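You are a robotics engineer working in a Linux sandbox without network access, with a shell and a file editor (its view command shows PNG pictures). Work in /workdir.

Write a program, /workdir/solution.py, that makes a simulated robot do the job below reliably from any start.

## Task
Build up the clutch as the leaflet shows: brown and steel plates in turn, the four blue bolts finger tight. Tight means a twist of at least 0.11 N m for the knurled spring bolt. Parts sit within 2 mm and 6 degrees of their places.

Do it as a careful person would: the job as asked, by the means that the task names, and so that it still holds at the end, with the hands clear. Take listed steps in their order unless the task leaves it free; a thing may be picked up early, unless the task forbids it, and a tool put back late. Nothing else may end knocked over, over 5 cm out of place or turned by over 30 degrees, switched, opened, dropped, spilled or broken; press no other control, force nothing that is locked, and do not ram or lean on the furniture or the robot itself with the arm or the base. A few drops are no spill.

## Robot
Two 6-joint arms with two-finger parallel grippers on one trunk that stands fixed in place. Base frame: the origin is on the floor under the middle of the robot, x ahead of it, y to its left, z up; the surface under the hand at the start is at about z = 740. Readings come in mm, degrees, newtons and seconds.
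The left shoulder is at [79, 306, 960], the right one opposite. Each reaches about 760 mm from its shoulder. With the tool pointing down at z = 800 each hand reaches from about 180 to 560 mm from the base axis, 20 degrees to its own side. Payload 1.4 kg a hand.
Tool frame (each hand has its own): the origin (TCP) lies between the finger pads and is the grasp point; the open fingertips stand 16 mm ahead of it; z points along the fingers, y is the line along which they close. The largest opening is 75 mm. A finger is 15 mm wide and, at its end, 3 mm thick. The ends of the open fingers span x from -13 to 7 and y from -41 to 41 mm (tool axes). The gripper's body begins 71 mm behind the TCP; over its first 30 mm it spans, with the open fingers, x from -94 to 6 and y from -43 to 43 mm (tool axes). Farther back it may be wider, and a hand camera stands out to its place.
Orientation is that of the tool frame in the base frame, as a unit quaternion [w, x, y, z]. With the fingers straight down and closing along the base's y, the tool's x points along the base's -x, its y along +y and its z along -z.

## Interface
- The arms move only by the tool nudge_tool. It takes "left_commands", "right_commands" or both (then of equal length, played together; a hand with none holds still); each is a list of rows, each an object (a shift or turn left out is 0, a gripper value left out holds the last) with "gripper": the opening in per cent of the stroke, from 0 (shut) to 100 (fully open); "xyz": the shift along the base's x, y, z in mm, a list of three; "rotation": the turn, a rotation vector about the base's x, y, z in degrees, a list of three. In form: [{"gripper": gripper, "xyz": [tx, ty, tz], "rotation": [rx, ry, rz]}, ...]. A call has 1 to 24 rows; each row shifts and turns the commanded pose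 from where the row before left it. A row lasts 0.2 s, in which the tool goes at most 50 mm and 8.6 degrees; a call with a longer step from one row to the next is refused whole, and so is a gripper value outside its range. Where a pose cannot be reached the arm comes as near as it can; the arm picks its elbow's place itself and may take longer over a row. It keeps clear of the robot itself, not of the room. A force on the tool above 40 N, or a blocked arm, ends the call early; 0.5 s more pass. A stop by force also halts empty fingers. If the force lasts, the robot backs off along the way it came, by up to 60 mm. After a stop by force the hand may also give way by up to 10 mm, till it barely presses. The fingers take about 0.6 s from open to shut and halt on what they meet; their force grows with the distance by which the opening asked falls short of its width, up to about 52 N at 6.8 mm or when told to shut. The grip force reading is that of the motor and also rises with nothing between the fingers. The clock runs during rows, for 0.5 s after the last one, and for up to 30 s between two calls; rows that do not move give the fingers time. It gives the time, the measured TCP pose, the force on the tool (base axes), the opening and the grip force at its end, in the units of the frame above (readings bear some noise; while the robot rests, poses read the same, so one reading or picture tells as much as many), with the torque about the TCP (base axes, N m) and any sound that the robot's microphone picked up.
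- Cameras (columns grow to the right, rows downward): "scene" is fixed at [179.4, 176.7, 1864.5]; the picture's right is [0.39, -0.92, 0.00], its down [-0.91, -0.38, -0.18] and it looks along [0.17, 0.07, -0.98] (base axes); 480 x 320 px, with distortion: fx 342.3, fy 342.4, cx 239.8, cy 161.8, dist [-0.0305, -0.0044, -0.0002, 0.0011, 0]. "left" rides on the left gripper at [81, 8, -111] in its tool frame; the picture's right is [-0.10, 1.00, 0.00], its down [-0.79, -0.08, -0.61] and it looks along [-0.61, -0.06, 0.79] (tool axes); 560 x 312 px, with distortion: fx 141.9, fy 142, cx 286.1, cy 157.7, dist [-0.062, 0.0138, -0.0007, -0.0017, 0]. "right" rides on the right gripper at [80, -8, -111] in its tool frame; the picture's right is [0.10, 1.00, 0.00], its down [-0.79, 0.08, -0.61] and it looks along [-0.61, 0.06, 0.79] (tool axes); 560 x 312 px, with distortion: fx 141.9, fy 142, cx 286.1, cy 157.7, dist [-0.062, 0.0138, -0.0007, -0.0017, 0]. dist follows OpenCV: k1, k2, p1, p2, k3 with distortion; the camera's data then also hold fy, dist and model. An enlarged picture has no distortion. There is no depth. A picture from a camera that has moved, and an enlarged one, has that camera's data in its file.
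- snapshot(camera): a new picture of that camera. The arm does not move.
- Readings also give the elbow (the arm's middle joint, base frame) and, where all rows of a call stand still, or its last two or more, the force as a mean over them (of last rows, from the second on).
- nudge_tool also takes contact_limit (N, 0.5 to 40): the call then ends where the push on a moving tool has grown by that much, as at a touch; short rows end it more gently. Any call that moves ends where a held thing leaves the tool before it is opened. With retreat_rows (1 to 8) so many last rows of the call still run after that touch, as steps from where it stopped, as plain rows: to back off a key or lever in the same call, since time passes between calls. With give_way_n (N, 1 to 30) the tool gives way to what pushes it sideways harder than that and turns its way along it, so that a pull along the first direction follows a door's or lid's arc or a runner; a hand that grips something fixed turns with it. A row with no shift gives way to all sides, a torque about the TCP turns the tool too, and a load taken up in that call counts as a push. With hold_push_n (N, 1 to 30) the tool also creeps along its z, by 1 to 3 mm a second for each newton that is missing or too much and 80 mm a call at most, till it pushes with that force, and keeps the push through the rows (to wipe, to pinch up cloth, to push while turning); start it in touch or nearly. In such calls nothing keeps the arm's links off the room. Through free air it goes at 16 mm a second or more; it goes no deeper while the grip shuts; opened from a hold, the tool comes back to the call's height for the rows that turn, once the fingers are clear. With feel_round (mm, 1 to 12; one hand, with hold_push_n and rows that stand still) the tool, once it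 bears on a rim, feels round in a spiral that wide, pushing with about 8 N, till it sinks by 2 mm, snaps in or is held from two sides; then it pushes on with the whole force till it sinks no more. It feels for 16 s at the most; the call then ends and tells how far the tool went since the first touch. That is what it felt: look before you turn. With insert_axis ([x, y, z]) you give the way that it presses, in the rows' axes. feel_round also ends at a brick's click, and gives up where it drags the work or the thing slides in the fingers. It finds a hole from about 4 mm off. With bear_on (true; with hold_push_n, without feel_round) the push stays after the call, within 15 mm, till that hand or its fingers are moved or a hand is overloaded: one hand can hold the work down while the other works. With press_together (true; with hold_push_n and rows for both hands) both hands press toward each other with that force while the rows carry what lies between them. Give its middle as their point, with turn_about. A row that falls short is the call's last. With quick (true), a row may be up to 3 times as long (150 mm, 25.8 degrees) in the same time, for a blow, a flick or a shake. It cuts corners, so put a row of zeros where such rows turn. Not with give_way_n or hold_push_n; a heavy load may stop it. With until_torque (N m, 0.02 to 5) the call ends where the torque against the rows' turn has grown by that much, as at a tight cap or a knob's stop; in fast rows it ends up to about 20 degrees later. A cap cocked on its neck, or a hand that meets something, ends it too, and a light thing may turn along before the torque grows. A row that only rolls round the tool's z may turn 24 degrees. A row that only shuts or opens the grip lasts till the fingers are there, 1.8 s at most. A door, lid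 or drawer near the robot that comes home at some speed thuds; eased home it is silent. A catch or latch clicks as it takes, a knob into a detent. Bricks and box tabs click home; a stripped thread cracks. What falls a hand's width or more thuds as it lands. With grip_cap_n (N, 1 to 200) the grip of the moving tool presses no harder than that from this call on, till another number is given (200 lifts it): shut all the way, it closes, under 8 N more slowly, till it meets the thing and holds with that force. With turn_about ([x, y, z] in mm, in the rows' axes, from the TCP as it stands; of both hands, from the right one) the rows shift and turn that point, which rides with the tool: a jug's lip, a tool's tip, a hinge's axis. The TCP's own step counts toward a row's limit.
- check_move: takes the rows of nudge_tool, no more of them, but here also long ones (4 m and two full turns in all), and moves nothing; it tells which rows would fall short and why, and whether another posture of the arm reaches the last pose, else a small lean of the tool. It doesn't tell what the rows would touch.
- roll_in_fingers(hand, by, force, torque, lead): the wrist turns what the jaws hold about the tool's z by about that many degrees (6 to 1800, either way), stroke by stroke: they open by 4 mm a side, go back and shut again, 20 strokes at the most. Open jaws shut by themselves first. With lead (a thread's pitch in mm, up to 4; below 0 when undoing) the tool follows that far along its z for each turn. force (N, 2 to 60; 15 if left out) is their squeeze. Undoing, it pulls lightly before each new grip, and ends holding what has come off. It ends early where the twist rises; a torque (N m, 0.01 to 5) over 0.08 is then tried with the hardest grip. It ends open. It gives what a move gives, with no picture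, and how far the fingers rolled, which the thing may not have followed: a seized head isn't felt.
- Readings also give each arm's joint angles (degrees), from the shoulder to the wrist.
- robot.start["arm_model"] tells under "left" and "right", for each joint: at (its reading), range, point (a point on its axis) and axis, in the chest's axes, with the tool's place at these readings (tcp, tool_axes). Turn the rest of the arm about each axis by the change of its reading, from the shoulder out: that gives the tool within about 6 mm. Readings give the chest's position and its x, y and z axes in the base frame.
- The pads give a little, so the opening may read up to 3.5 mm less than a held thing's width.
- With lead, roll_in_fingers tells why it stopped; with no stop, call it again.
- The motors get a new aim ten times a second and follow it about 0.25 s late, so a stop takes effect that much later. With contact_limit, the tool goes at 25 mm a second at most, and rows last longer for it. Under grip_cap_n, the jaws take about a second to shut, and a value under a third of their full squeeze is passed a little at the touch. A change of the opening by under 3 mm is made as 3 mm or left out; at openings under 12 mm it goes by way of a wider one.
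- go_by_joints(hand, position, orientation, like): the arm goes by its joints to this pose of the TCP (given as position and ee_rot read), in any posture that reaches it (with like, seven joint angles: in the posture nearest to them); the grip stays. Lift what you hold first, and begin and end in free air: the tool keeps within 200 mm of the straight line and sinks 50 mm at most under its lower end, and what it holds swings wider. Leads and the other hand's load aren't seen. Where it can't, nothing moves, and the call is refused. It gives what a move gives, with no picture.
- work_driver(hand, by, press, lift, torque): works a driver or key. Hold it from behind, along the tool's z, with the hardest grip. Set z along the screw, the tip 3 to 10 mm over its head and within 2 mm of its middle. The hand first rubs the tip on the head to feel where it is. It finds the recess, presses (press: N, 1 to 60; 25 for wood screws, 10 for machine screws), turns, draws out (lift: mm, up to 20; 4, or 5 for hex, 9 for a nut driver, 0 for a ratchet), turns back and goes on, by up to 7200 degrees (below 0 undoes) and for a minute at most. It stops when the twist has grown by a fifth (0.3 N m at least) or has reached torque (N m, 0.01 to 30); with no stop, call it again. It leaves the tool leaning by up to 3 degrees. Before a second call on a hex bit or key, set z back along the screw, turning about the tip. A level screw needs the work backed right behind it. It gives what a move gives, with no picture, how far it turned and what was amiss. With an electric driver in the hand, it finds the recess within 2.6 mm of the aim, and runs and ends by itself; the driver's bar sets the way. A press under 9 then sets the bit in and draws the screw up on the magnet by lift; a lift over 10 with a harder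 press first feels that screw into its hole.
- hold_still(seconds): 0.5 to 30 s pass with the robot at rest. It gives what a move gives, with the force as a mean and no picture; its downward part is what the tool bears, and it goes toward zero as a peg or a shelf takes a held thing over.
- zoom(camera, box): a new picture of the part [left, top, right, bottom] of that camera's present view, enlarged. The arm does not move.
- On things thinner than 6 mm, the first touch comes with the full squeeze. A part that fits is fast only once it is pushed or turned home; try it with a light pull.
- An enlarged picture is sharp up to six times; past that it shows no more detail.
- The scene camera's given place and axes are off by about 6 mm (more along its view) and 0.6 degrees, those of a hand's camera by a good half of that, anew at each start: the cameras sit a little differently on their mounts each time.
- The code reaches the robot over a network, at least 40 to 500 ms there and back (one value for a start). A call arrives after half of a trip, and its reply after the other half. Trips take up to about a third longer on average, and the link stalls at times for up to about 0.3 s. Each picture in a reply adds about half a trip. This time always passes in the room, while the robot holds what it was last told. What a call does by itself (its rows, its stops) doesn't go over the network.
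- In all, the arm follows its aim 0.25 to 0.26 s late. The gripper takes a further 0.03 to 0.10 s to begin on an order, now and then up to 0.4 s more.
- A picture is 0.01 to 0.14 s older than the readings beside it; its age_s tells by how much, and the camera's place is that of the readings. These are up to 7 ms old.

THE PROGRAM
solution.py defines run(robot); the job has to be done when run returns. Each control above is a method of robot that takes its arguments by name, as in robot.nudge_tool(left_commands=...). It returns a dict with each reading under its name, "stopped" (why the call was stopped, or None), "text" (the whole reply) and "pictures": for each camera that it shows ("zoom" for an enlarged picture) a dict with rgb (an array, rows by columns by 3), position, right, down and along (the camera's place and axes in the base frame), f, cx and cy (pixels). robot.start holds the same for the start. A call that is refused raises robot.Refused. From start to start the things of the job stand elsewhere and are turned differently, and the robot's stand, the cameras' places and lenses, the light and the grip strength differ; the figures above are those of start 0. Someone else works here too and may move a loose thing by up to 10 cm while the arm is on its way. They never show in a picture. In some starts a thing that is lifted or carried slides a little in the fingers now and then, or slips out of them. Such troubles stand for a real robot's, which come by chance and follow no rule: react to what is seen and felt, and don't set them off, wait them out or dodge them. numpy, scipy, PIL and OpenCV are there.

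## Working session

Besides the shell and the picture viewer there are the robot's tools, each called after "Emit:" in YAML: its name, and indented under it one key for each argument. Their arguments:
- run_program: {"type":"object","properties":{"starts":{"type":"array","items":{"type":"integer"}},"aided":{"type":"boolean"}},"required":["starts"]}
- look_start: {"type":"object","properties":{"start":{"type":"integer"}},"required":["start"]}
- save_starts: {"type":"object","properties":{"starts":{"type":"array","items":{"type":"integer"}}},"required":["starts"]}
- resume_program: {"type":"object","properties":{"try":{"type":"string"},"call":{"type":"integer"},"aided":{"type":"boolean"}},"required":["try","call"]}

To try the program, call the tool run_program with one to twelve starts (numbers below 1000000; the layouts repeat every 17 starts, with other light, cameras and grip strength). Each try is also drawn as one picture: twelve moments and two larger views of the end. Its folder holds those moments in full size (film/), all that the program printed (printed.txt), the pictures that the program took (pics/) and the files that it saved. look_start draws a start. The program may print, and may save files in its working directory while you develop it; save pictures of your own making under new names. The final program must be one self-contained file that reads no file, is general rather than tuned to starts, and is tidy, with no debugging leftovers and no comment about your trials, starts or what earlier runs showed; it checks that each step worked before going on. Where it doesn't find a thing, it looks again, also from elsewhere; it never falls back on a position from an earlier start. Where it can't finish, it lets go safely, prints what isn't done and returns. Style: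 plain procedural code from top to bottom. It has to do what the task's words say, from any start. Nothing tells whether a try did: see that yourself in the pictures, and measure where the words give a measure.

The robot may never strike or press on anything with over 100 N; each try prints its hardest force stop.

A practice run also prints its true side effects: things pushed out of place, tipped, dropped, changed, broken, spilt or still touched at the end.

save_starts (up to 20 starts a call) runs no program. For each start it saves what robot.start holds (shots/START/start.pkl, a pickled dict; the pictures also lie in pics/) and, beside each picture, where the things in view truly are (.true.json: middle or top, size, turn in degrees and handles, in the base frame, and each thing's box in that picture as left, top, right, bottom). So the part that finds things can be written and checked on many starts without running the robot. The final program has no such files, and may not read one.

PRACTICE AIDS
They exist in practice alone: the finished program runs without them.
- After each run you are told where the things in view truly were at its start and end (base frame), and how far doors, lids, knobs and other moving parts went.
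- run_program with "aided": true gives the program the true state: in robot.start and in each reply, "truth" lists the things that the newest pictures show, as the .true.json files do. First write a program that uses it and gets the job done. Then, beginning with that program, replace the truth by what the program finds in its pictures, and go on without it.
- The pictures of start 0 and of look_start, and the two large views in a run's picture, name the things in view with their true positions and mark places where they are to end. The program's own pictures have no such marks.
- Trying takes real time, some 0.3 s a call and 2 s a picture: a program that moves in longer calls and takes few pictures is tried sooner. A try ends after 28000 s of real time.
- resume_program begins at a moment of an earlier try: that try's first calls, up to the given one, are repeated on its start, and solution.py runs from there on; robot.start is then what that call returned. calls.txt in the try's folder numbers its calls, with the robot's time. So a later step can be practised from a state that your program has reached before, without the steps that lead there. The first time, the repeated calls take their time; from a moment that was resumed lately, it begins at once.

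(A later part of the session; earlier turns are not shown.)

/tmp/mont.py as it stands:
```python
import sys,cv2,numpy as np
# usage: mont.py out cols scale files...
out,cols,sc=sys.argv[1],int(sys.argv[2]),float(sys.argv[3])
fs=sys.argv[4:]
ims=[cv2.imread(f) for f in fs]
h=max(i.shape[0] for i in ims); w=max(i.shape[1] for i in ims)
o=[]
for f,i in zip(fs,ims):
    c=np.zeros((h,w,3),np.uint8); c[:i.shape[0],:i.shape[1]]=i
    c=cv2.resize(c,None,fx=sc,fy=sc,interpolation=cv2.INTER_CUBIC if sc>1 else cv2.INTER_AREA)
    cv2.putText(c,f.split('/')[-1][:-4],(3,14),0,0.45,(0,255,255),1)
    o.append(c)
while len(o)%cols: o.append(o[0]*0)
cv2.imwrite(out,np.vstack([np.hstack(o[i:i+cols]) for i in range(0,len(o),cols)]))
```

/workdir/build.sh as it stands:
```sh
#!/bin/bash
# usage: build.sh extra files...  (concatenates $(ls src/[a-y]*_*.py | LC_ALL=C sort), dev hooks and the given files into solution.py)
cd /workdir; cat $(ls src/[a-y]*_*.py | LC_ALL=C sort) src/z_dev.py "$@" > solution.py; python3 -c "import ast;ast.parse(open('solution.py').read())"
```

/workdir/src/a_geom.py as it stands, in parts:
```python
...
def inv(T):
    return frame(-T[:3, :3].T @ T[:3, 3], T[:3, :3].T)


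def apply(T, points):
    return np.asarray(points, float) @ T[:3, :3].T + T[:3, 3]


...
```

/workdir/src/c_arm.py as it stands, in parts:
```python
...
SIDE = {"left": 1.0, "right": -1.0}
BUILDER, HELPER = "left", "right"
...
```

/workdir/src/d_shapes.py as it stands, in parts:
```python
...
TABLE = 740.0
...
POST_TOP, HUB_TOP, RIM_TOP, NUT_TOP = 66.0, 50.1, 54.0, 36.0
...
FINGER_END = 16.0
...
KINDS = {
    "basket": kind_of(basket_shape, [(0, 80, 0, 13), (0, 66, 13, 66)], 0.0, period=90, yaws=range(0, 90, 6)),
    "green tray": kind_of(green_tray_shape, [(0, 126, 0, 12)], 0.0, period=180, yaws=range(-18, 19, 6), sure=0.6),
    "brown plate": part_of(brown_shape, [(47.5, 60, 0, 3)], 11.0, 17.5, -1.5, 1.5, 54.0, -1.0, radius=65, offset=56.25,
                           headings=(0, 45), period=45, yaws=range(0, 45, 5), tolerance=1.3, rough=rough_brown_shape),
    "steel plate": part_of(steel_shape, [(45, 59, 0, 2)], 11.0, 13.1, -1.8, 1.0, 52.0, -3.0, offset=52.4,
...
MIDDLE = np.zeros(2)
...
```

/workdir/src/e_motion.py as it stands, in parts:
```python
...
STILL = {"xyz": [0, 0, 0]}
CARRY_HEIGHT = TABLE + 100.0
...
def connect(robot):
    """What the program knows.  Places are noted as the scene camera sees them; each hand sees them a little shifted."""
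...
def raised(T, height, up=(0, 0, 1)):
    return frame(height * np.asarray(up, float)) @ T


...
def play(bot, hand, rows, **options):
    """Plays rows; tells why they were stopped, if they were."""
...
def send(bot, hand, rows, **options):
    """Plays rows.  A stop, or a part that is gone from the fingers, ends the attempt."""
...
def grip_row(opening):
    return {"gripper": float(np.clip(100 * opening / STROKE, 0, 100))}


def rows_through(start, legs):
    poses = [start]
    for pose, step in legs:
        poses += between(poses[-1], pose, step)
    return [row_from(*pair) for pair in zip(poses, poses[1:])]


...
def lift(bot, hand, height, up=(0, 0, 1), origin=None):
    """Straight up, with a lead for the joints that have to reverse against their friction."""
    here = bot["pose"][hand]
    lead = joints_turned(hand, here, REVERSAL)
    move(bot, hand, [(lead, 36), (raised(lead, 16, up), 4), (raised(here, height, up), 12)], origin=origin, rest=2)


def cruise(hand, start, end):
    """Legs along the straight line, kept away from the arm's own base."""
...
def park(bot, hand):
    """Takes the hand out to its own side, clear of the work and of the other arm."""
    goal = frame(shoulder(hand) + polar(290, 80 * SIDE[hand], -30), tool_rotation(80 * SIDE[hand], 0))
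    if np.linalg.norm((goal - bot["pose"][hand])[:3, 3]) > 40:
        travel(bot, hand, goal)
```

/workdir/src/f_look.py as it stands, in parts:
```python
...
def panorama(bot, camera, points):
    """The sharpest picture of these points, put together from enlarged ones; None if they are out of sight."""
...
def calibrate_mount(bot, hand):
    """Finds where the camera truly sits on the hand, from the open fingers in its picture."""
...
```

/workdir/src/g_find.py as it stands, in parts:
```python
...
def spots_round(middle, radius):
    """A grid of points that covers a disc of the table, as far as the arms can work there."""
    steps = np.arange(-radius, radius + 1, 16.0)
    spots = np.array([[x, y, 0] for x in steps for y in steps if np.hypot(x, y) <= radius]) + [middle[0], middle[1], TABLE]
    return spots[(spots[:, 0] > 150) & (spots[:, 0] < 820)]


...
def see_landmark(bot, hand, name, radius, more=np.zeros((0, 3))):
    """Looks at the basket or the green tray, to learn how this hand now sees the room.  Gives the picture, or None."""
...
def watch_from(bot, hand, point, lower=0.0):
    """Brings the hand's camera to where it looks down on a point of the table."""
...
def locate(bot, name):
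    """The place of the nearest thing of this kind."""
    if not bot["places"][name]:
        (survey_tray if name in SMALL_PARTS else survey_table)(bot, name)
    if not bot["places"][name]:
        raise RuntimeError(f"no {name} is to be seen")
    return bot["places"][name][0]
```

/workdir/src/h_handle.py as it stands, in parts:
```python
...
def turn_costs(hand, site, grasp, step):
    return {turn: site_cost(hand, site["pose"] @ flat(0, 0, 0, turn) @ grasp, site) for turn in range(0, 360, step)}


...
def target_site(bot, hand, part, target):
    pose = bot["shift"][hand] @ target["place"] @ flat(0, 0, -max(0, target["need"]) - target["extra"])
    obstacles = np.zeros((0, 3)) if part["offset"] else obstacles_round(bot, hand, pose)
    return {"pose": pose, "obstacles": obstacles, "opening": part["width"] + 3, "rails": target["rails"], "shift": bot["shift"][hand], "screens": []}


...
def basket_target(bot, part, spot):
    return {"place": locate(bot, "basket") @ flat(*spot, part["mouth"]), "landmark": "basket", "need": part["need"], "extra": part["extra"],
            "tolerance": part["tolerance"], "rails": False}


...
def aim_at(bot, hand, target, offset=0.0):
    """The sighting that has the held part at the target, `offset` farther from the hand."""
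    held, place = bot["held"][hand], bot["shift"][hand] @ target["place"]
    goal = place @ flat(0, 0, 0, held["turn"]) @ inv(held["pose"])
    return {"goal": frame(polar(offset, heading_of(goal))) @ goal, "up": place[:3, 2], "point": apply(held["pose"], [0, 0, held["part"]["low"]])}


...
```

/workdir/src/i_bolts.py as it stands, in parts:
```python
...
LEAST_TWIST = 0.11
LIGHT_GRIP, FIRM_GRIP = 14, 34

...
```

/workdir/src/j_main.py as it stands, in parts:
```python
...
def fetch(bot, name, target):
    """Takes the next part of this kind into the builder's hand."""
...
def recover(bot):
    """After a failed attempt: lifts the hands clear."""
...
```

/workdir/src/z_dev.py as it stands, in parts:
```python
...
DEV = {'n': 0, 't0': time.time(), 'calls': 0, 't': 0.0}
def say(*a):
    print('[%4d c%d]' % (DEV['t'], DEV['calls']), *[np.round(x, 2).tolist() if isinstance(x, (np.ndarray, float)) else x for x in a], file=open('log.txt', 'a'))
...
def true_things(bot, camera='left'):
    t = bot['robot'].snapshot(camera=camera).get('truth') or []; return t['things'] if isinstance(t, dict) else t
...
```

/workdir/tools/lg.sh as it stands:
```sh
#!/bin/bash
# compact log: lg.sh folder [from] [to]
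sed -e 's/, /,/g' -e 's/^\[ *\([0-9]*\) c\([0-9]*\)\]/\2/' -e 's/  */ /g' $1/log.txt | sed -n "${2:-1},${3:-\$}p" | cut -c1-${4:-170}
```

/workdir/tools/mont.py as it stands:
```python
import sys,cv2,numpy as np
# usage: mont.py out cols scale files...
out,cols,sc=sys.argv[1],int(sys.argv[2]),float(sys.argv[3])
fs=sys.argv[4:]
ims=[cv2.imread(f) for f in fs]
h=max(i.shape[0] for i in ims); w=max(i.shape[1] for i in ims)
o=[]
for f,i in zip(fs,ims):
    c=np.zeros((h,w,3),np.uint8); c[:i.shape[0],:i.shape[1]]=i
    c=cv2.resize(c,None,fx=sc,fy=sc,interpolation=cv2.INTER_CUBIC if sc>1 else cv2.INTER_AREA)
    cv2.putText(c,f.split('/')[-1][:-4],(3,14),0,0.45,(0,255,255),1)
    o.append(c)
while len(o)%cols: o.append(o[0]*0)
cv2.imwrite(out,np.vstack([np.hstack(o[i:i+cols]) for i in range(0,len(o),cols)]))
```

Emit:
run_program:
  starts: [0,2,16,7]
  aided: true

```text
start 0: the program ran to its end; ended at 446 s after 224 calls; force stops 0; side effects: cl bolt3 is still touched; picture: runs/031_start0/film.png
truly, at the start (base frame, mm): clutch basket on its stand middle [499.0, 291.0, 773.0], turned -92.0 degrees; brown friction plate middle [469.0, 674.0, 752.0], turned -68.0 degrees; steel drive plate middle [477.0, 47.0, 752.0], turned -90.0 degrees; brown friction plate middle [468.0, 520.0, 752.0], turned -68.0 degrees; steel drive plate middle [323.0, 47.0, 752.0], turned -90.0 degrees; brown friction plate middle [315.0, 675.0, 752.0], turned -68.0 degrees; steel drive plate middle [323.0, -107.0, 752.0], turned -90.0 degrees; brown friction plate middle [314.0, 521.0, 752.0], turned -68.0 degrees; clutch push rod middle [271.0, 372.0, 762.0], turned -97.0 degrees; clutch pusher middle [264.0, 321.0, 754.0], turned -97.0 degrees; needle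 thrust bearing middle [258.0, 269.0, 752.0], turned -97.0 degrees; thrust washer middle [251.0, 217.0, 752.0], turned -97.0 degrees; red pressure plate middle [477.0, -107.0, 761.0], turned -90.0 degrees; clutch spring middle [358.0, 361.0, 759.0], turned -97.0 degrees; clutch spring middle [352.0, 310.0, 759.0], turned -97.0 degrees; clutch spring middle [345.0, 258.0, 759.0], turned -97.0 degrees
truly, at the end (base frame, mm): clutch basket on its stand middle [499.0, 292.0, 773.0], turned -92.0 degrees; brown friction plate middle [469.0, 674.0, 752.0], turned -68.0 degrees; steel drive plate middle [477.0, 47.0, 752.0], turned -90.0 degrees; brown friction plate middle [468.0, 520.0, 752.0], turned -68.0 degrees; steel drive plate middle [323.0, 47.0, 752.0], turned -90.0 degrees; brown friction plate middle [315.0, 675.0, 752.0], turned -68.0 degrees; steel drive plate middle [323.0, -107.0, 752.0], turned -90.0 degrees; brown friction plate middle [314.0, 521.0, 752.0], turned -68.0 degrees; needle thrust bearing middle [258.0, 269.0, 752.0], turned -97.0 degrees; thrust washer middle [252.0, 217.0, 752.0], turned -97.0 degrees; red pressure plate middle [477.0, -107.0, 761.0], turned -90.0 degrees; clutch spring middle [358.0, 361.0, 759.0], turned -97.0 degrees; clutch spring middle [346.0, 258.0, 759.0], turned -97.0 degrees; knurled spring bolt middle [519.0, 310.0, 806.0], turned -75.0 degrees; knurled spring bolt middle [479.0, 273.0, 811.0], turned 11.0 degrees; clutch spring tray middle [305.0, 289.0, 749.0], turned -97.0 degrees

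start 2: the program ran to its end; ended at 423 s after 219 calls; force stops 0; side effects: cl bolt1 is still touched; picture: runs/031_start2/film.png
truly, at the start (base frame, mm): clutch basket on its stand middle [590.0, 79.0, 773.0], turned -92.0 degrees; brown friction plate middle [584.0, 459.0, 752.0], turned -62.0 degrees; steel drive plate middle [577.0, -153.0, 752.0], turned -90.0 degrees; brown friction plate middle [598.0, 306.0, 752.0], turned -62.0 degrees; steel drive plate middle [423.0, -153.0, 752.0], turned -90.0 degrees; brown friction plate middle [430.0, 445.0, 752.0], turned -62.0 degrees; steel drive plate middle [423.0, -307.0, 752.0], turned -90.0 degrees; brown friction plate middle [444.0, 292.0, 752.0], turned -62.0 degrees; clutch push rod middle [359.0, 143.0, 762.0], turned -93.0 degrees; clutch pusher middle [357.0, 91.0, 754.0], turned -93.0 degrees; needle thrust bearing middle [354.0, 39.0, 752.0], turned -93.0 degrees; thrust washer middle [352.0, -13.0, 752.0], turned -93.0 degrees; red pressure plate middle [577.0, -307.0, 761.0], turned -90.0 degrees; clutch spring middle [456.0, 158.0, 759.0], turned 66.0 degrees; clutch spring middle [458.0, 73.0, 759.0], turned 35.0 degrees; clutch spring middle [442.0, 35.0, 759.0], turned -93.0 degrees
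truly, at the end (base frame, mm): clutch basket on its stand middle [590.0, 79.0, 773.0], turned -92.0 degrees; brown friction plate middle [584.0, 459.0, 752.0], turned -62.0 degrees; steel drive plate middle [577.0, -153.0, 752.0], turned -90.0 degrees; brown friction plate middle [598.0, 306.0, 752.0], turned -62.0 degrees; steel drive plate middle [423.0, -153.0, 752.0], turned -90.0 degrees; brown friction plate middle [430.0, 445.0, 752.0], turned -62.0 degrees; steel drive plate middle [423.0, -307.0, 752.0], turned -90.0 degrees; brown friction plate middle [444.0, 292.0, 752.0], turned -62.0 degrees; clutch pusher middle [357.0, 91.0, 754.0], turned -93.0 degrees; needle thrust bearing middle [354.0, 39.0, 752.0], turned -93.0 degrees; thrust washer middle [352.0, -13.0, 752.0], turned -93.0 degrees; red pressure plate middle [577.0, -307.0, 761.0], turned -90.0 degrees; clutch spring middle [458.0, 73.0, 759.0], turned 35.0 degrees; clutch spring middle [442.0, 35.0, 759.0], turned -93.0 degrees; clutch spring middle [454.0, -2.0, 759.0], turned 75.0 degrees; knurled spring bolt middle [610.0, 97.0, 806.0], turned -90.0 degrees

start 16: the program ran to its end; ended at 442 s after 208 calls; force stops 0; side effects: none; picture: runs/031_start16/film.png
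truly, at the start (base frame, mm): clutch basket on its stand middle [639.0, 27.0, 773.0], turned -86.0 degrees; brown friction plate middle [662.0, 422.0, 752.0], turned -68.0 degrees; steel drive plate middle [627.0, -203.0, 752.0], turned -90.0 degrees; brown friction plate middle [659.0, 268.0, 752.0], turned -68.0 degrees; steel drive plate middle [473.0, -203.0, 752.0], turned -90.0 degrees; brown friction plate middle [508.0, 425.0, 752.0], turned -68.0 degrees; steel drive plate middle [473.0, -357.0, 752.0], turned -90.0 degrees; brown friction plate middle [505.0, 271.0, 752.0], turned -68.0 degrees; clutch pusher middle [423.0, 45.0, 754.0], turned -92.0 degrees; needle thrust bearing middle [421.0, -7.0, 752.0], turned -92.0 degrees; thrust washer middle [420.0, -59.0, 752.0], turned -92.0 degrees; red pressure plate middle [627.0, -357.0, 761.0], turned -90.0 degrees; clutch spring middle [512.0, 94.0, 759.0], turned -92.0 degrees; clutch spring middle [675.0, -88.0, 755.0], turned -126.0 degrees; clutch spring middle [521.0, 2.0, 759.0], turned 32.0 degrees; clutch spring middle [508.0, -62.0, 759.0], turned -92.0 degrees
truly, at the end (base frame, mm): clutch basket on its stand middle [639.0, 28.0, 773.0], turned -85.0 degrees; brown friction plate middle [662.0, 422.0, 752.0], turned -68.0 degrees; steel drive plate middle [627.0, -203.0, 752.0], turned -90.0 degrees; brown friction plate middle [659.0, 268.0, 752.0], turned -68.0 degrees; steel drive plate middle [473.0, -203.0, 752.0], turned -90.0 degrees; brown friction plate middle [508.0, 425.0, 752.0], turned -68.0 degrees; steel drive plate middle [473.0, -357.0, 752.0], turned -90.0 degrees; brown friction plate middle [505.0, 271.0, 752.0], turned -68.0 degrees; clutch push rod middle [425.0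, 97.0, 762.0], turned -92.0 degrees; clutch pusher middle [423.0, 45.0, 754.0], turned -92.0 degrees; needle thrust bearing middle [421.0, -7.0, 752.0], turned -92.0 degrees; thrust washer middle [420.0, -59.0, 752.0], turned -92.0 degrees; red pressure plate middle [627.0, -357.0, 761.0], turned -90.0 degrees; clutch spring middle [512.0, 94.0, 759.0], turned -92.0 degrees; clutch spring middle [675.0, -88.0, 755.0], turned -126.0 degrees; clutch spring middle [521.0, 2.0, 759.0], turned 32.0 degrees

start 7: the program ran to its end; ended at 465 s after 200 calls; force stops 0; side effects: cl bolt1 is still touched; picture: runs/031_start7/film.png
truly, at the start (base frame, mm): clutch basket on its stand middle [548.0, 131.0, 773.0], turned -82.0 degrees; brown friction plate middle [512.0, 496.0, 752.0], turned -70.0 degrees; steel drive plate middle [527.0, -103.0, 752.0], turned -90.0 degrees; brown friction plate middle [506.0, 342.0, 752.0], turned -70.0 degrees; steel drive plate middle [373.0, -103.0, 752.0], turned -90.0 degrees; brown friction plate middle [358.0, 502.0, 752.0], turned -70.0 degrees; steel drive plate middle [373.0, -257.0, 752.0], turned -90.0 degrees; brown friction plate middle [352.0, 348.0, 752.0], turned -70.0 degrees; clutch push rod middle [319.0, 197.0, 762.0], turned -89.0 degrees; clutch pusher middle [320.0, 145.0, 754.0], turned -89.0 degrees; needle thrust bearing middle [321.0, 93.0, 752.0], turned -89.0 degrees; thrust washer middle [322.0, 41.0, 752.0], turned -89.0 degrees; red pressure plate middle [517.0, -244.0, 761.0], turned 14.0 degrees; clutch spring middle [407.0, 199.0, 759.0], turned -89.0 degrees; clutch spring middle [408.0, 147.0, 759.0], turned -89.0 degrees; clutch spring middle [399.0, 75.0, 759.0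], turned 157.0 degrees
truly, at the end (base frame, mm): clutch basket on its stand middle [548.0, 131.0, 773.0], turned -82.0 degrees; brown friction plate middle [512.0, 496.0, 752.0], turned -70.0 degrees; steel drive plate middle [527.0, -103.0, 752.0], turned -90.0 degrees; brown friction plate middle [506.0, 342.0, 752.0], turned -70.0 degrees; steel drive plate middle [373.0, -103.0, 752.0], turned -90.0 degrees; brown friction plate middle [358.0, 502.0, 752.0], turned -70.0 degrees; steel drive plate middle [373.0, -257.0, 752.0], turned -90.0 degrees; brown friction plate middle [352.0, 348.0, 752.0], turned -70.0 degrees; clutch push rod middle [319.0, 197.0, 762.0], turned -89.0 degrees; clutch pusher middle [320.0, 145.0, 754.0], turned -89.0 degrees; needle thrust bearing middle [321.0, 93.0, 752.0], turned -89.0 degrees; thrust washer middle [323.0, 41.0, 752.0], turned -89.0 degrees; red pressure plate middle [517.0, -244.0, 761.0], turned 14.0 degrees; clutch spring middle [407.0, 199.0, 759.0], turned -89.0 degrees; clutch spring middle [408.0, 147.0, 759.0], turned -89.0 degrees; clutch spring middle [399.0, 75.0, 759.0], turned 157.0 degrees
```

```bash
cd /workdir; for s in 0 2; do echo == $s; tools/lg.sh runs/031_start$s | grep -n "" | grep -v " basket \| bolt 0\| held \| part " | sed -n '/stroke [0-9]* [0-9]* [0-9]*$/,$p' | cut -d: -f2- | cut -c1-120 | awk 'NR<=14 || /firm|DONE|TROUBLE|STOP|SEAT|TEXT/' | head -40; done
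```

```text
== 0
79 stroke 12 68 68
81 steer 0.0 aside [-3.38,3.87,0.35] above 6.2 turn 1.09 pressed 0.0
83 steer 0.0 aside [1.24,-0.25,-0.05] above -0.69 turn 0.63 pressed 0.0
85 learn [1.85,-4.0,4.13] [-0.4,-1.18,-0.78]
87 learn [-1.13,1.48,1.48] [-0.27,0.09,-0.12]
89 learn [-4.37,0.11,-2.3] [-0.35,1.29,0.09]
91 learn [-0.93,0.0,-2.71] [-0.32,0.6,0.18]
94 steer 0.0 aside [1.39,-0.04,-0.04] above 0.5 turn 0.91 pressed 0.0
95 stroke 0 head 72.2 twist 0.04 18.1 10.0 [2.96,1.21,-1.21] [-6.8,-1.1,1.1]
98 steer 0.0 aside [0.26,-0.77,-0.06] above 1.35 turn 0.14 pressed 0.0
99 stroke 1 head 71.81 twist 0.06 18.1 9.0 [2.43,2.35,-1.2] [-4.4,0.4,1.5]
102 steer 0.0 aside [-0.81,-0.81,-0.04] above 1.0 turn 0.17 pressed 0.0
103 stroke 2 head 71.44 twist 0.08 18.1 12.3 [2.49,2.36,-0.76] [-6.1,0.0,-0.6]
106 steer 0.0 aside [-0.09,-0.02,0.0] above 0.32 turn 0.14 pressed 0.0
149 firm 13 1 head 67.23 twist 0.02 17.8 30.5 [-1.4,2.11,-4.76] 1.58
150 firm 13 2 head 67.23 twist -0.0 17.8 30.8 [-0.7,1.15,-6.25] 1.54
151 firm 13 3 head 67.23 twist -0.01 17.8 30.5 [2.92,1.35,-4.3] 1.39
152 firm 13 4 head 67.23 twist -0.01 17.8 31.2 [2.85,1.67,-1.68] 1.56
156 firm 14 1 head 66.87 twist 0.01 17.8 30.7 [-1.14,2.75,-4.08] 1.42
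157 firm 14 2 head 66.87 twist -0.0 17.8 30.7 [-0.55,1.29,-5.57] 1.54
158 firm 14 3 head 66.87 twist 0.02 17.8 31.1 [2.87,1.69,-3.63] 1.01
159 firm 14 4 head 66.87 twist 0.02 17.8 30.8 [3.1,1.8,-1.11] 1.31
163 firm 15 1 head 66.49 twist -0.02 17.8 30.5 [-2.0,2.68,-3.95] 1.5
164 firm 15 2 head 66.49 twist 0.0 17.8 31.3 [-1.31,1.02,-4.94] 1.52
165 firm 15 3 head 66.49 twist -0.01 17.8 30.1 [2.11,1.32,-3.59] 1.19
166 firm 15 4 head 66.49 twist 0.28 17.8 30.3 [2.74,1.43,-0.67] 2.76
170 firm 16 1 head 66.14 twist 0.24 17.8 31.3 [-5.84,0.09,-2.75] 3.06
174 DONE 17 bolt real 673 cpu 28
== 2
79 stroke 52 60 60
81 steer 0.0 aside [-0.59,1.18,-0.04] above -0.47 turn 1.42 pressed 0.0
83 learn [-0.06,-1.33,2.89] [0.17,-0.37,-1.14]
85 learn [-0.79,-0.61,1.14] [0.9,-0.44,0.01]
87 learn [-5.86,0.7,-12.01] [0.79,1.31,-0.18]
89 learn [-1.26,1.17,0.1] [-0.96,-0.52,0.15]
91 steer 0.0 aside [0.62,-1.51,0.05] above 6.68 turn 0.62 pressed 0.0
93 steer 0.0 aside [1.35,0.03,0.01] above 1.39 turn 1.08 pressed 0.0
94 stroke 0 head 72.69 twist 0.1 18.1 13.2 [7.47,-4.73,4.7] [-7.0,0.2,2.0]
97 steer 0.0 aside [-0.65,-0.27,0.0] above 0.29 turn 0.54 pressed 0.0
98 stroke 1 head 72.4 twist 0.11 18.8 15.8 [7.33,-1.06,1.75] [-6.7,0.1,1.1]
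101 steer 0.0 aside [-0.41,-0.49,0.01] above 0.98 turn 0.22 pressed 0.0
102 stroke 2 head 72.11 twist 0.09 18.8 14.8 [7.36,-1.24,3.16] [-5.7,0.3,2.4]
105 steer 0.0 aside [-0.88,-0.03,-0.01] above 0.42 turn 0.4 pressed 0.0
176 firm 18 1 head 67.21 twist 0.01 18.6 36.4 [-0.12,1.53,-4.7] 0.86
177 firm 18 2 head 67.21 twist -0.01 18.6 36.3 [-0.08,-0.63,-5.2] 1.0
178 firm 18 3 head 67.21 twist -0.0 18.6 36.1 [5.8,-1.15,4.01] 1.43
179 firm 18 4 head 67.21 twist 0.0 18.6 36.0 [7.49,-1.1,1.52] 1.47
183 firm 19 1 head 66.91 twist -0.04 18.6 35.5 [-0.9,0.8,-6.83] 1.17
184 firm 19 2 head 66.91 twist -0.04 18.6 35.3 [-0.27,0.23,-6.83] 1.65
185 firm 19 3 head 66.91 twist 0.11 18.6 35.7 [5.52,1.32,2.08] 2.37
186 firm 19 4 head 66.91 twist 0.28 18.4 35.5 [8.11,-1.23,0.19] 1.9
190 firm 20 1 head 66.61 twist 0.2 17.9 29.2 [3.3,1.5,-2.19] 2.32
194 DONE 17 bolt real 743 cpu 33
```

```bash
cd /workdir; for s in 16 7; do echo == $s; tools/lg.sh runs/031_start$s | grep -v " basket \| bolt 0\| held \| part " | sed -n '/stroke [0-9]* [0-9]* [0-9]*$/,$p' | cut -c1-110 | awk 'NR<=26 || /firm|DONE|TROUBLE|STOP|SEAT|TEXT/' | head -44; done
```

```text
== 16
82 stroke 56 40 40
84 steer 0.0 aside [-5.55,-1.19,0.15] above 7.34 turn 1.89 pressed 0.0
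86 steer 0.0 aside [1.18,1.48,-0.09] above 1.58 turn 0.91 pressed 1.57
88 learn [0.93,-2.21,12.18] [-0.8,-0.07,-0.81]
90 learn [-8.54,1.47,-11.69] [1.27,2.76,-0.27]
92 learn [-2.16,1.89,1.21] [0.72,1.08,0.11]
94 steer 0.0 aside [-1.38,-1.21,0.08] above -0.22 turn 1.03 pressed 0.0
95 stroke 0 head 72.52 twist 0.23 19.0 12.0 [5.99,0.16,-1.89] [-8.7,-0.5,0.7]
97 steer 0.0 aside [-0.84,-0.69,0.05] above -1.99 turn 0.18 pressed 0.0
99 steer 0.0 aside [0.56,1.25,-0.07] above 0.48 turn 1.1 pressed 0.0
100 stroke 1 head 72.35 twist 0.13 18.0 11.9 [6.35,-1.04,0.18] [-7.6,1.7,0.5]
102 steer 0.0 aside [-1.27,-1.43,0.09] above -1.18 turn 1.07 pressed 0.0
103 stroke 2 head 72.09 twist 0.14 18.2 10.8 [6.46,-1.11,0.76] [-8.0,-0.3,-1.8]
105 steer 0.0 aside [0.49,-0.17,0.0] above -1.34 turn 0.24 pressed 0.0
106 stroke 3 head 71.86 twist 0.15 18.5 11.6 [6.3,-1.32,0.51] [-7.5,-0.2,-1.9]
108 steer 0.0 aside [-2.33,-0.64,0.07] above -0.34 turn 0.19 pressed 0.0
109 stroke 4 head 71.64 twist 0.14 18.0 12.3 [5.54,0.35,0.94] [-8.2,0.2,-1.1]
111 steer 0.0 aside [2.69,0.77,-0.08] above 3.3 turn 0.29 pressed 0.0
113 steer 0.0 aside [-0.32,-0.49,0.03] above 0.03 turn 0.72 pressed 0.0
114 stroke 5 head 71.47 twist 0.16 18.2 10.6 [6.43,-1.47,0.74] [-7.9,-0.9,-0.5]
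116 steer 0.0 aside [-1.2,-0.54,0.04] above -1.4 turn 0.72 pressed 0.0
117 stroke 6 head 71.22 twist 0.16 19.0 14.6 [5.8,-0.03,-1.59] [-7.7,-1.0,-3.2]
119 steer 0.0 aside [-1.63,0.36,0.01] above -1.27 turn 0.31 pressed 0.0
120 stroke 7 head 71.03 twist 0.16 19.0 13.4 [5.24,1.02,-2.73] [-3.0,-2.0,-2.5]
122 steer 0.0 aside [-1.37,-0.58,0.05] above -0.92 turn 0.27 pressed 0.0
123 stroke 8 head 70.81 twist 0.17 18.2 10.5 [6.05,0.53,0.52] [-8.6,-0.7,0.0]
173 firm 24 1 head 67.48 twist -0.1 17.8 29.7 [-1.24,1.78,-10.53] 1.49
174 firm 24 2 head 67.48 twist -0.03 17.8 29.6 [4.65,0.36,-0.12] 1.97
175 firm 24 3 head 67.48 twist 0.02 17.8 30.1 [5.96,-0.41,-0.38] 1.73
178 firm 25 1 head 67.26 twist -0.09 18.0 31.5 [-0.68,1.65,-10.44] 1.2
179 firm 25 2 head 67.26 twist -0.06 18.0 31.6 [5.4,0.02,-0.13] 2.2
180 firm 25 3 head 67.26 twist 0.0 18.0 32.0 [6.31,-0.65,-0.69] 1.51
183 firm 26 1 head 67.04 twist -0.04 17.8 31.0 [-0.96,1.41,-10.97] 1.14
184 firm 26 2 head 67.04 twist -0.05 17.8 31.8 [5.22,-0.11,0.04] 1.88
185 firm 26 3 head 67.04 twist 0.0 17.8 31.7 [6.04,-0.98,-0.42] 1.94
188 firm 27 1 head 66.82 twist -0.06 17.8 30.0 [-1.43,1.8,-10.93] 1.02
189 firm 27 2 head 66.82 twist -0.05 17.8 29.6 [4.95,0.48,-0.52] 2.12
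190 firm 27 3 head 66.82 twist -0.02 17.8 30.3 [6.27,-0.09,-0.38] 1.76
193 firm 28 1 head 66.6 twist -0.09 17.8 31.8 [-1.47,2.67,-9.71] 1.23
194 firm 28 2 head 66.6 twist 0.1 17.8 31.2 [5.01,1.15,1.3] 2.35
195 firm 28 3 head 66.6 twist 0.2 17.8 31.3 [6.92,-1.02,1.34] 2.06
200 firm 29 1 head 66.46 twist 0.19 17.8 31.4 [-3.6,1.25,-11.13] 2.18
203 SEAT bolt 1.0 [0.53,-0.22,0.44,0.13,0.01,0.0]
204 DONE 17 bolt real 790 cpu 36
== 7
71 stroke 28 68 68
73 steer 0.0 aside [1.64,-0.01,-0.02] above 6.22 turn 1.42 pressed 0.0
75 steer 0.0 aside [0.52,0.23,-0.01] above -1.99 turn 0.51 pressed 0.0
77 learn [2.22,0.59,4.57] [0.89,-0.92,-0.37]
79 learn [2.38,0.15,1.7] [-0.13,-0.79,-0.3]
81 learn [-5.42,0.15,-8.82] [0.39,0.81,0.03]
83 learn [0.01,-1.11,0.36] [-1.19,-0.33,0.36]
86 steer 0.0 aside [-0.41,-1.04,0.01] above 3.4 turn 0.56 pressed 0.0
88 steer 0.0 aside [-0.32,-0.24,0.01] above -1.12 turn 0.36 pressed 0.0
89 stroke 0 head 72.84 twist 0.08 18.9 11.9 [3.24,0.48,-0.1] [-4.8,0.0,0.0]
92 steer 0.0 aside [0.59,-0.03,-0.01] above 1.2 turn 0.27 pressed 0.0
93 stroke 1 head 72.43 twist 0.08 18.1 12.2 [2.6,-1.12,1.56] [-7.8,0.8,2.2]
96 steer 0.0 aside [-0.94,1.18,-0.0] above -0.1 turn 0.59 pressed 0.0
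97 stroke 2 head 72.07 twist 0.04 18.5 11.4 [2.59,0.02,0.08] [3.5,-0.2,4.3]
100 steer 0.0 aside [0.21,-0.76,0.01] above 0.8 turn 0.58 pressed 0.0
101 stroke 3 head 71.68 twist 0.06 18.1 13.2 [2.49,-0.72,1.78] [-1.1,0.4,4.2]
104 steer 0.0 aside [0.91,-1.41,0.01] above 3.32 turn 0.24 pressed 0.0
106 steer 0.0 aside [0.09,0.91,-0.01] above -3.41 turn 0.26 pressed 0.0
108 steer 0.0 aside [-0.64,1.76,-0.02] above -3.23 turn 0.46 pressed 0.0
110 steer 0.0 aside [0.51,-1.17,0.01] above 5.96 turn 0.33 pressed 4.0
112 steer 0.0 aside [0.84,0.85,-0.02] above -3.3 turn 0.36 pressed 0.0
114 steer 0.0 aside [-0.43,-0.89,0.01] above 0.89 turn 0.22 pressed 0.0
115 stroke 4 head 71.4 twist 0.11 18.1 12.0 [2.58,-0.07,0.85] [-8.3,1.5,3.1]
118 steer 0.0 aside [-0.92,0.64,0.0] above 0.76 turn 0.16 pressed 0.0
119 stroke 5 head 71.02 twist 0.1 18.9 15.5 [2.85,0.38,-1.67] [-8.8,0.9,0.9]
122 steer 0.0 aside [-0.41,1.18,-0.01] above -0.52 turn 0.29 pressed 0.0
167 firm 15 1 head 67.21 twist -0.04 17.8 34.5 [0.61,-0.47,-4.09] 0.81
168 firm 15 2 head 67.21 twist -0.02 17.8 34.9 [-0.86,-0.03,-5.49] 1.36
169 firm 15 3 head 67.21 twist 0.01 17.8 34.7 [3.81,-1.69,1.29] 0.67
170 firm 15 4 head 67.21 twist 0.08 17.8 34.4 [3.26,-0.69,0.48] 0.98
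178 firm 16 1 head 66.83 twist 0.27 17.8 33.6 [-1.71,-0.82,-4.29] 1.82
181 firm 17 1 head 66.74 twist 0.21 17.8 34.2 [-1.73,-0.84,-4.58] 2.22
185 DONE 17 bolt real 759 cpu 35
```

```bash
cd /workdir; sed -i 's/LIGHT_GRIP, FIRM_GRIP = 14, 34/LIGHT_GRIP, FIRM_GRIP = 14, 40/' src/i_bolts.py; grep -h -B3 -A1 "FALLEN" runs/030_start27/log.txt runs/030_start19/log.txt runs/030_start31/log.txt | cut -c1-220; ls runs/030_start27 | grep -v "^v0\|^v1\|^bot"; python3 tools/mont.py /tmp/m.png 3 1.3 shots/0/pics/*scene.png shots/4/pics/*scene.png shots/16/pics/*scene.png shots/5/pics/*scene.png shots/10/pics/*scene.png shots/14/pics/*scene.png
```

```text
[ 412 c300] bring left pusher 40 3.73 [23.14, 47.1, 75.82, 37.46, 87.53, 2.52]
[ 415 c301] STOP stopped in row 6 (left hand): the held thing left the tool; the commanded pose is now the measured one [-1.2, 0.1, 0.4] [0.4, -0.9, 0.5]
[ 415 c301] TROUBLE pusher the pusher slipped out of the fingers
[ 415 c302] FALLEN pusher [388.44, 127.93, 847.85] [([337.0, 30.0, 754.0], [735.0, 773.0], 123)]
[ 418 c304]    green tray 1.0 ([-4.21, -4.38, 5.28, -0.13, 0.66, 0.55], np.float64(1.0))
--
[  51 c45] grip 16.7 59.7 [0.27, -0.23, -0.44, 0.02, 0.1, -0.2]
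[  53 c46] STOP stopped in row 10 (left hand): the held thing left the tool; the commanded pose is now the measured one [-0.1, -1.2, -3.0] [-0.4, 0.4, -0.9]
[  53 c46] TROUBLE brown plate the brown plate slipped out of the fingers
[  53 c47] FALLEN brown plate [447.07, 291.1, 791.19] [([584.0, 460.0, 752.0], [751.0, 754.0], 0), ([598.0, 306.0, 752.0], [751.0, 754.0], 0), ([430.0, 446.0, 752.0], [751.0, 754.0], 0), ([447.0, 290.0, 752.0], [751.0, 7
[  56 c48] plan left brown plate 28 -17.26 57.9
--
[ 293 c198] grip 11.3 60.1 [-0.23, 0.66, -0.02, -0.32, -0.2, 0.05]
[ 296 c199] STOP stopped in row 10 (right hand): the held thing left the tool; the commanded pose is now the measured one [-0.3, -0.4, 0.1] [-0.6, 1.1, -1.9]
[ 296 c199] TROUBLE steel plate the steel plate slipped out of the fingers
[ 296 c200] FALLEN steel plate [379.77, -369.94, 795.64] [([564.0, 13.0, 778.0], [778.0, 779.0], 0), ([565.0, 13.0, 774.0], [773.0, 775.0], 0), ([375.0, -360.0, 752.0], [751.0, 753.0], 0)]
[ 303 c232]   find scene {'steel pl': (1, [1.0, 0.48])}
calls.txt
film
film.png
log.txt
pics
printed.txt
solution.py
views.pkl
```

View /tmp/m.png

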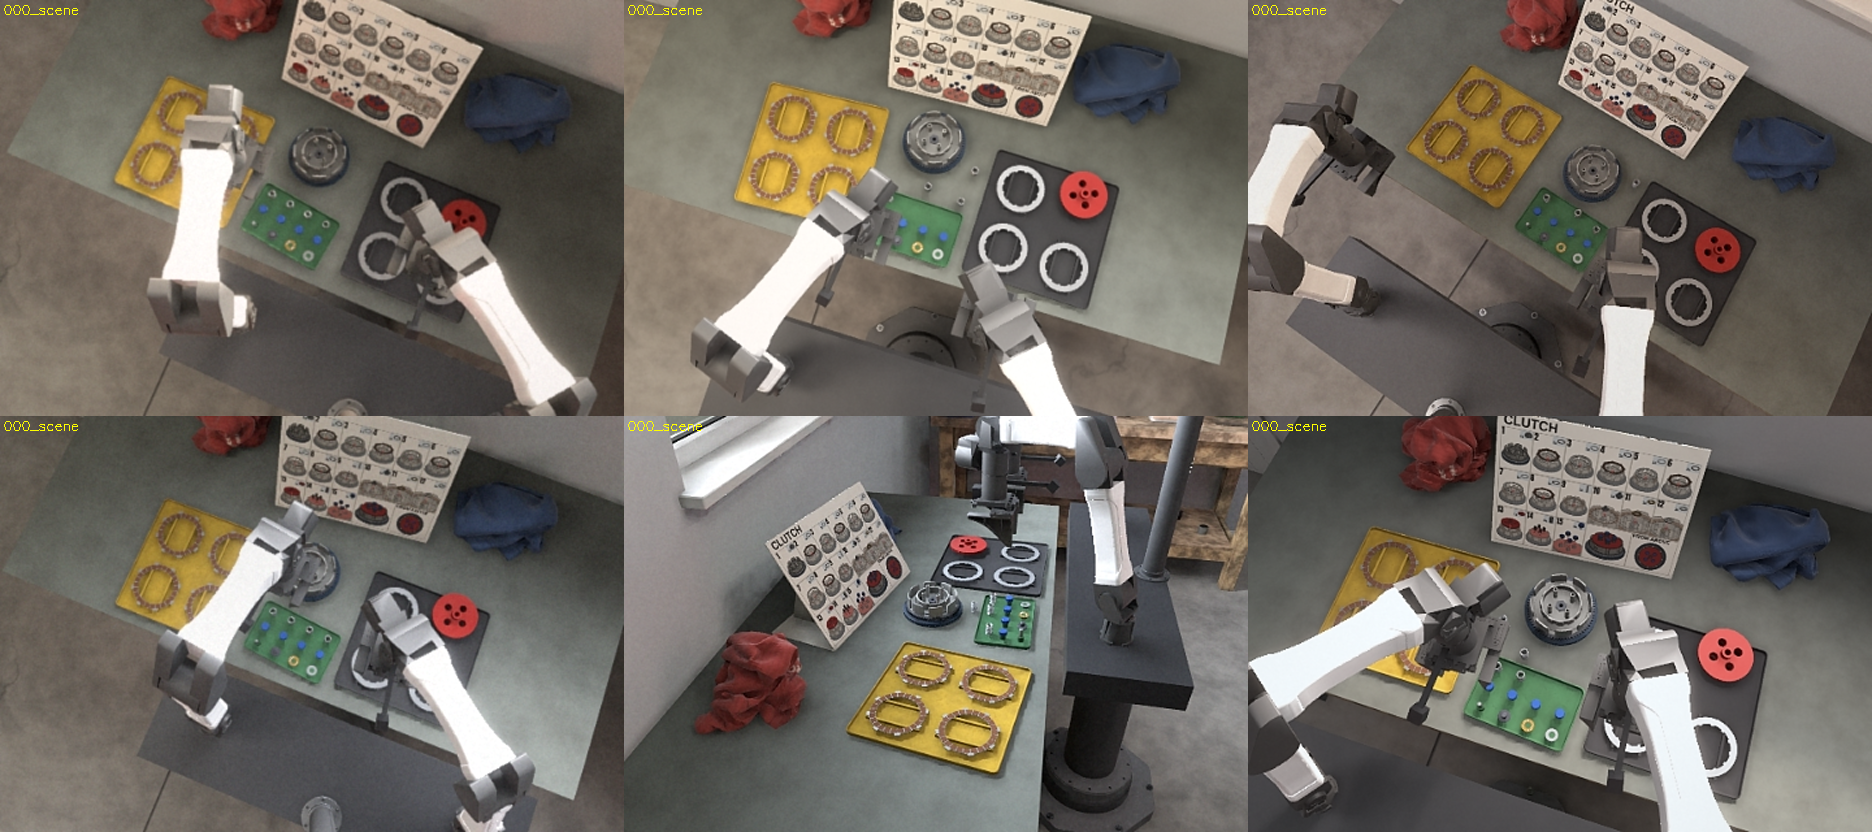

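```bash
cd /workdir; cat > /tmp/t3.py <<'EOF'
def let_fall(bot, target, rng, top=1.0):
    hand = BUILDER; held = bot['held'][hand]; part = held['part']
    bot["shift"][hand] = bot["last shift"].get((hand, 'basket'), bot["shift"][hand])
    costs = turn_costs(hand, target_site(bot, hand, part, target), inv(held["pose"]), part["period"] or 5)
    held["turn"] = min(costs, key=costs.get)
    goal = raised(aim_at(bot, hand, target)["goal"], max(0, TABLE + POST_TOP - target["place"][2, 3] - part["low"]) + 25)
    here = bot['pose'][hand]; height = CARRY_HEIGHT + FINGER_END + part["tip"] - part["low"]
    start, end = [raised(T, max(0.0, height - T[2, 3])) for T in (here, raised(goal, 12))]
    rows = rows_through(here, [(start, 36)] + cruise(hand, start, end)) + [STILL] * 3
    k = int(rng.uniform(0, top) * (len(rows) - 3))
    rows[k] = {**rows[k], **grip_row(part['width'] + 12)}
    bot['held'][hand] = None
    play(bot, hand, rows[:k + 2]); play(bot, hand, [STILL] * 5)
    return apply(inv(bot["shift"][hand]) @ bot["pose"][hand], held["pose"][:3, 3]), k, len(rows) - 3
def run(robot):
    try:
        DEV['limit'] = 1700
        bot = connect(robot); rng = np.random.default_rng(int(abs(robot.start['left_position'][0]) * 10))
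        for hand in SIDE: calibrate_mount(bot, hand)
        locate(bot, 'basket')
        for name in ['push rod', 'pusher', 'needle bearing', 'spring', 'bolt', 'spring', 'bolt', 'washer', 'brown plate', 'steel plate']:
            try:
                target = basket_target(bot, KINDS[name], MIDDLE)
                fetch(bot, name, target); source = bot['held'][BUILDER]['source']
                point, k, n = let_fall(bot, target, rng)
                lift(bot, BUILDER, 30)
                watch_from(bot, BUILDER, point[:2] * 0.7 + 0.3 * source[:2, 3])
                see_landmark(bot, BUILDER, 'basket', 45)
                spots = spots_round(point, 170); panorama(bot, BUILDER, apply(bot['shift'][BUILDER], spots))
                say('DROP', name, source[:2, 3], point, k, n)
                t = true_things(bot, 'left') + true_things(bot, 'scene')
                pickle.dump(dict(call=DEV['calls'] - 2, name=name, point=point, source=source, truth=t), open('drops.pkl', 'ab'))
            except RuntimeError as e:
                say('TROUBLE', name, e); recover(bot)
                if bot['held'][BUILDER]: bot['held'][BUILDER] = None; send(bot, BUILDER, [grip_row(50)])
        for hand in SIDE: park(bot, hand)
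        panorama(bot, 'scene', spots_round(bot['places']['green tray'][0][:2, 3] + [80, 0], 300)); say('SCENE')
    except TimeoutError: say('LIMIT')
    except Exception: say('CRASH', traceback.format_exc())
EOF
./build.sh /tmp/t3.py
```

```text
(no output)
```

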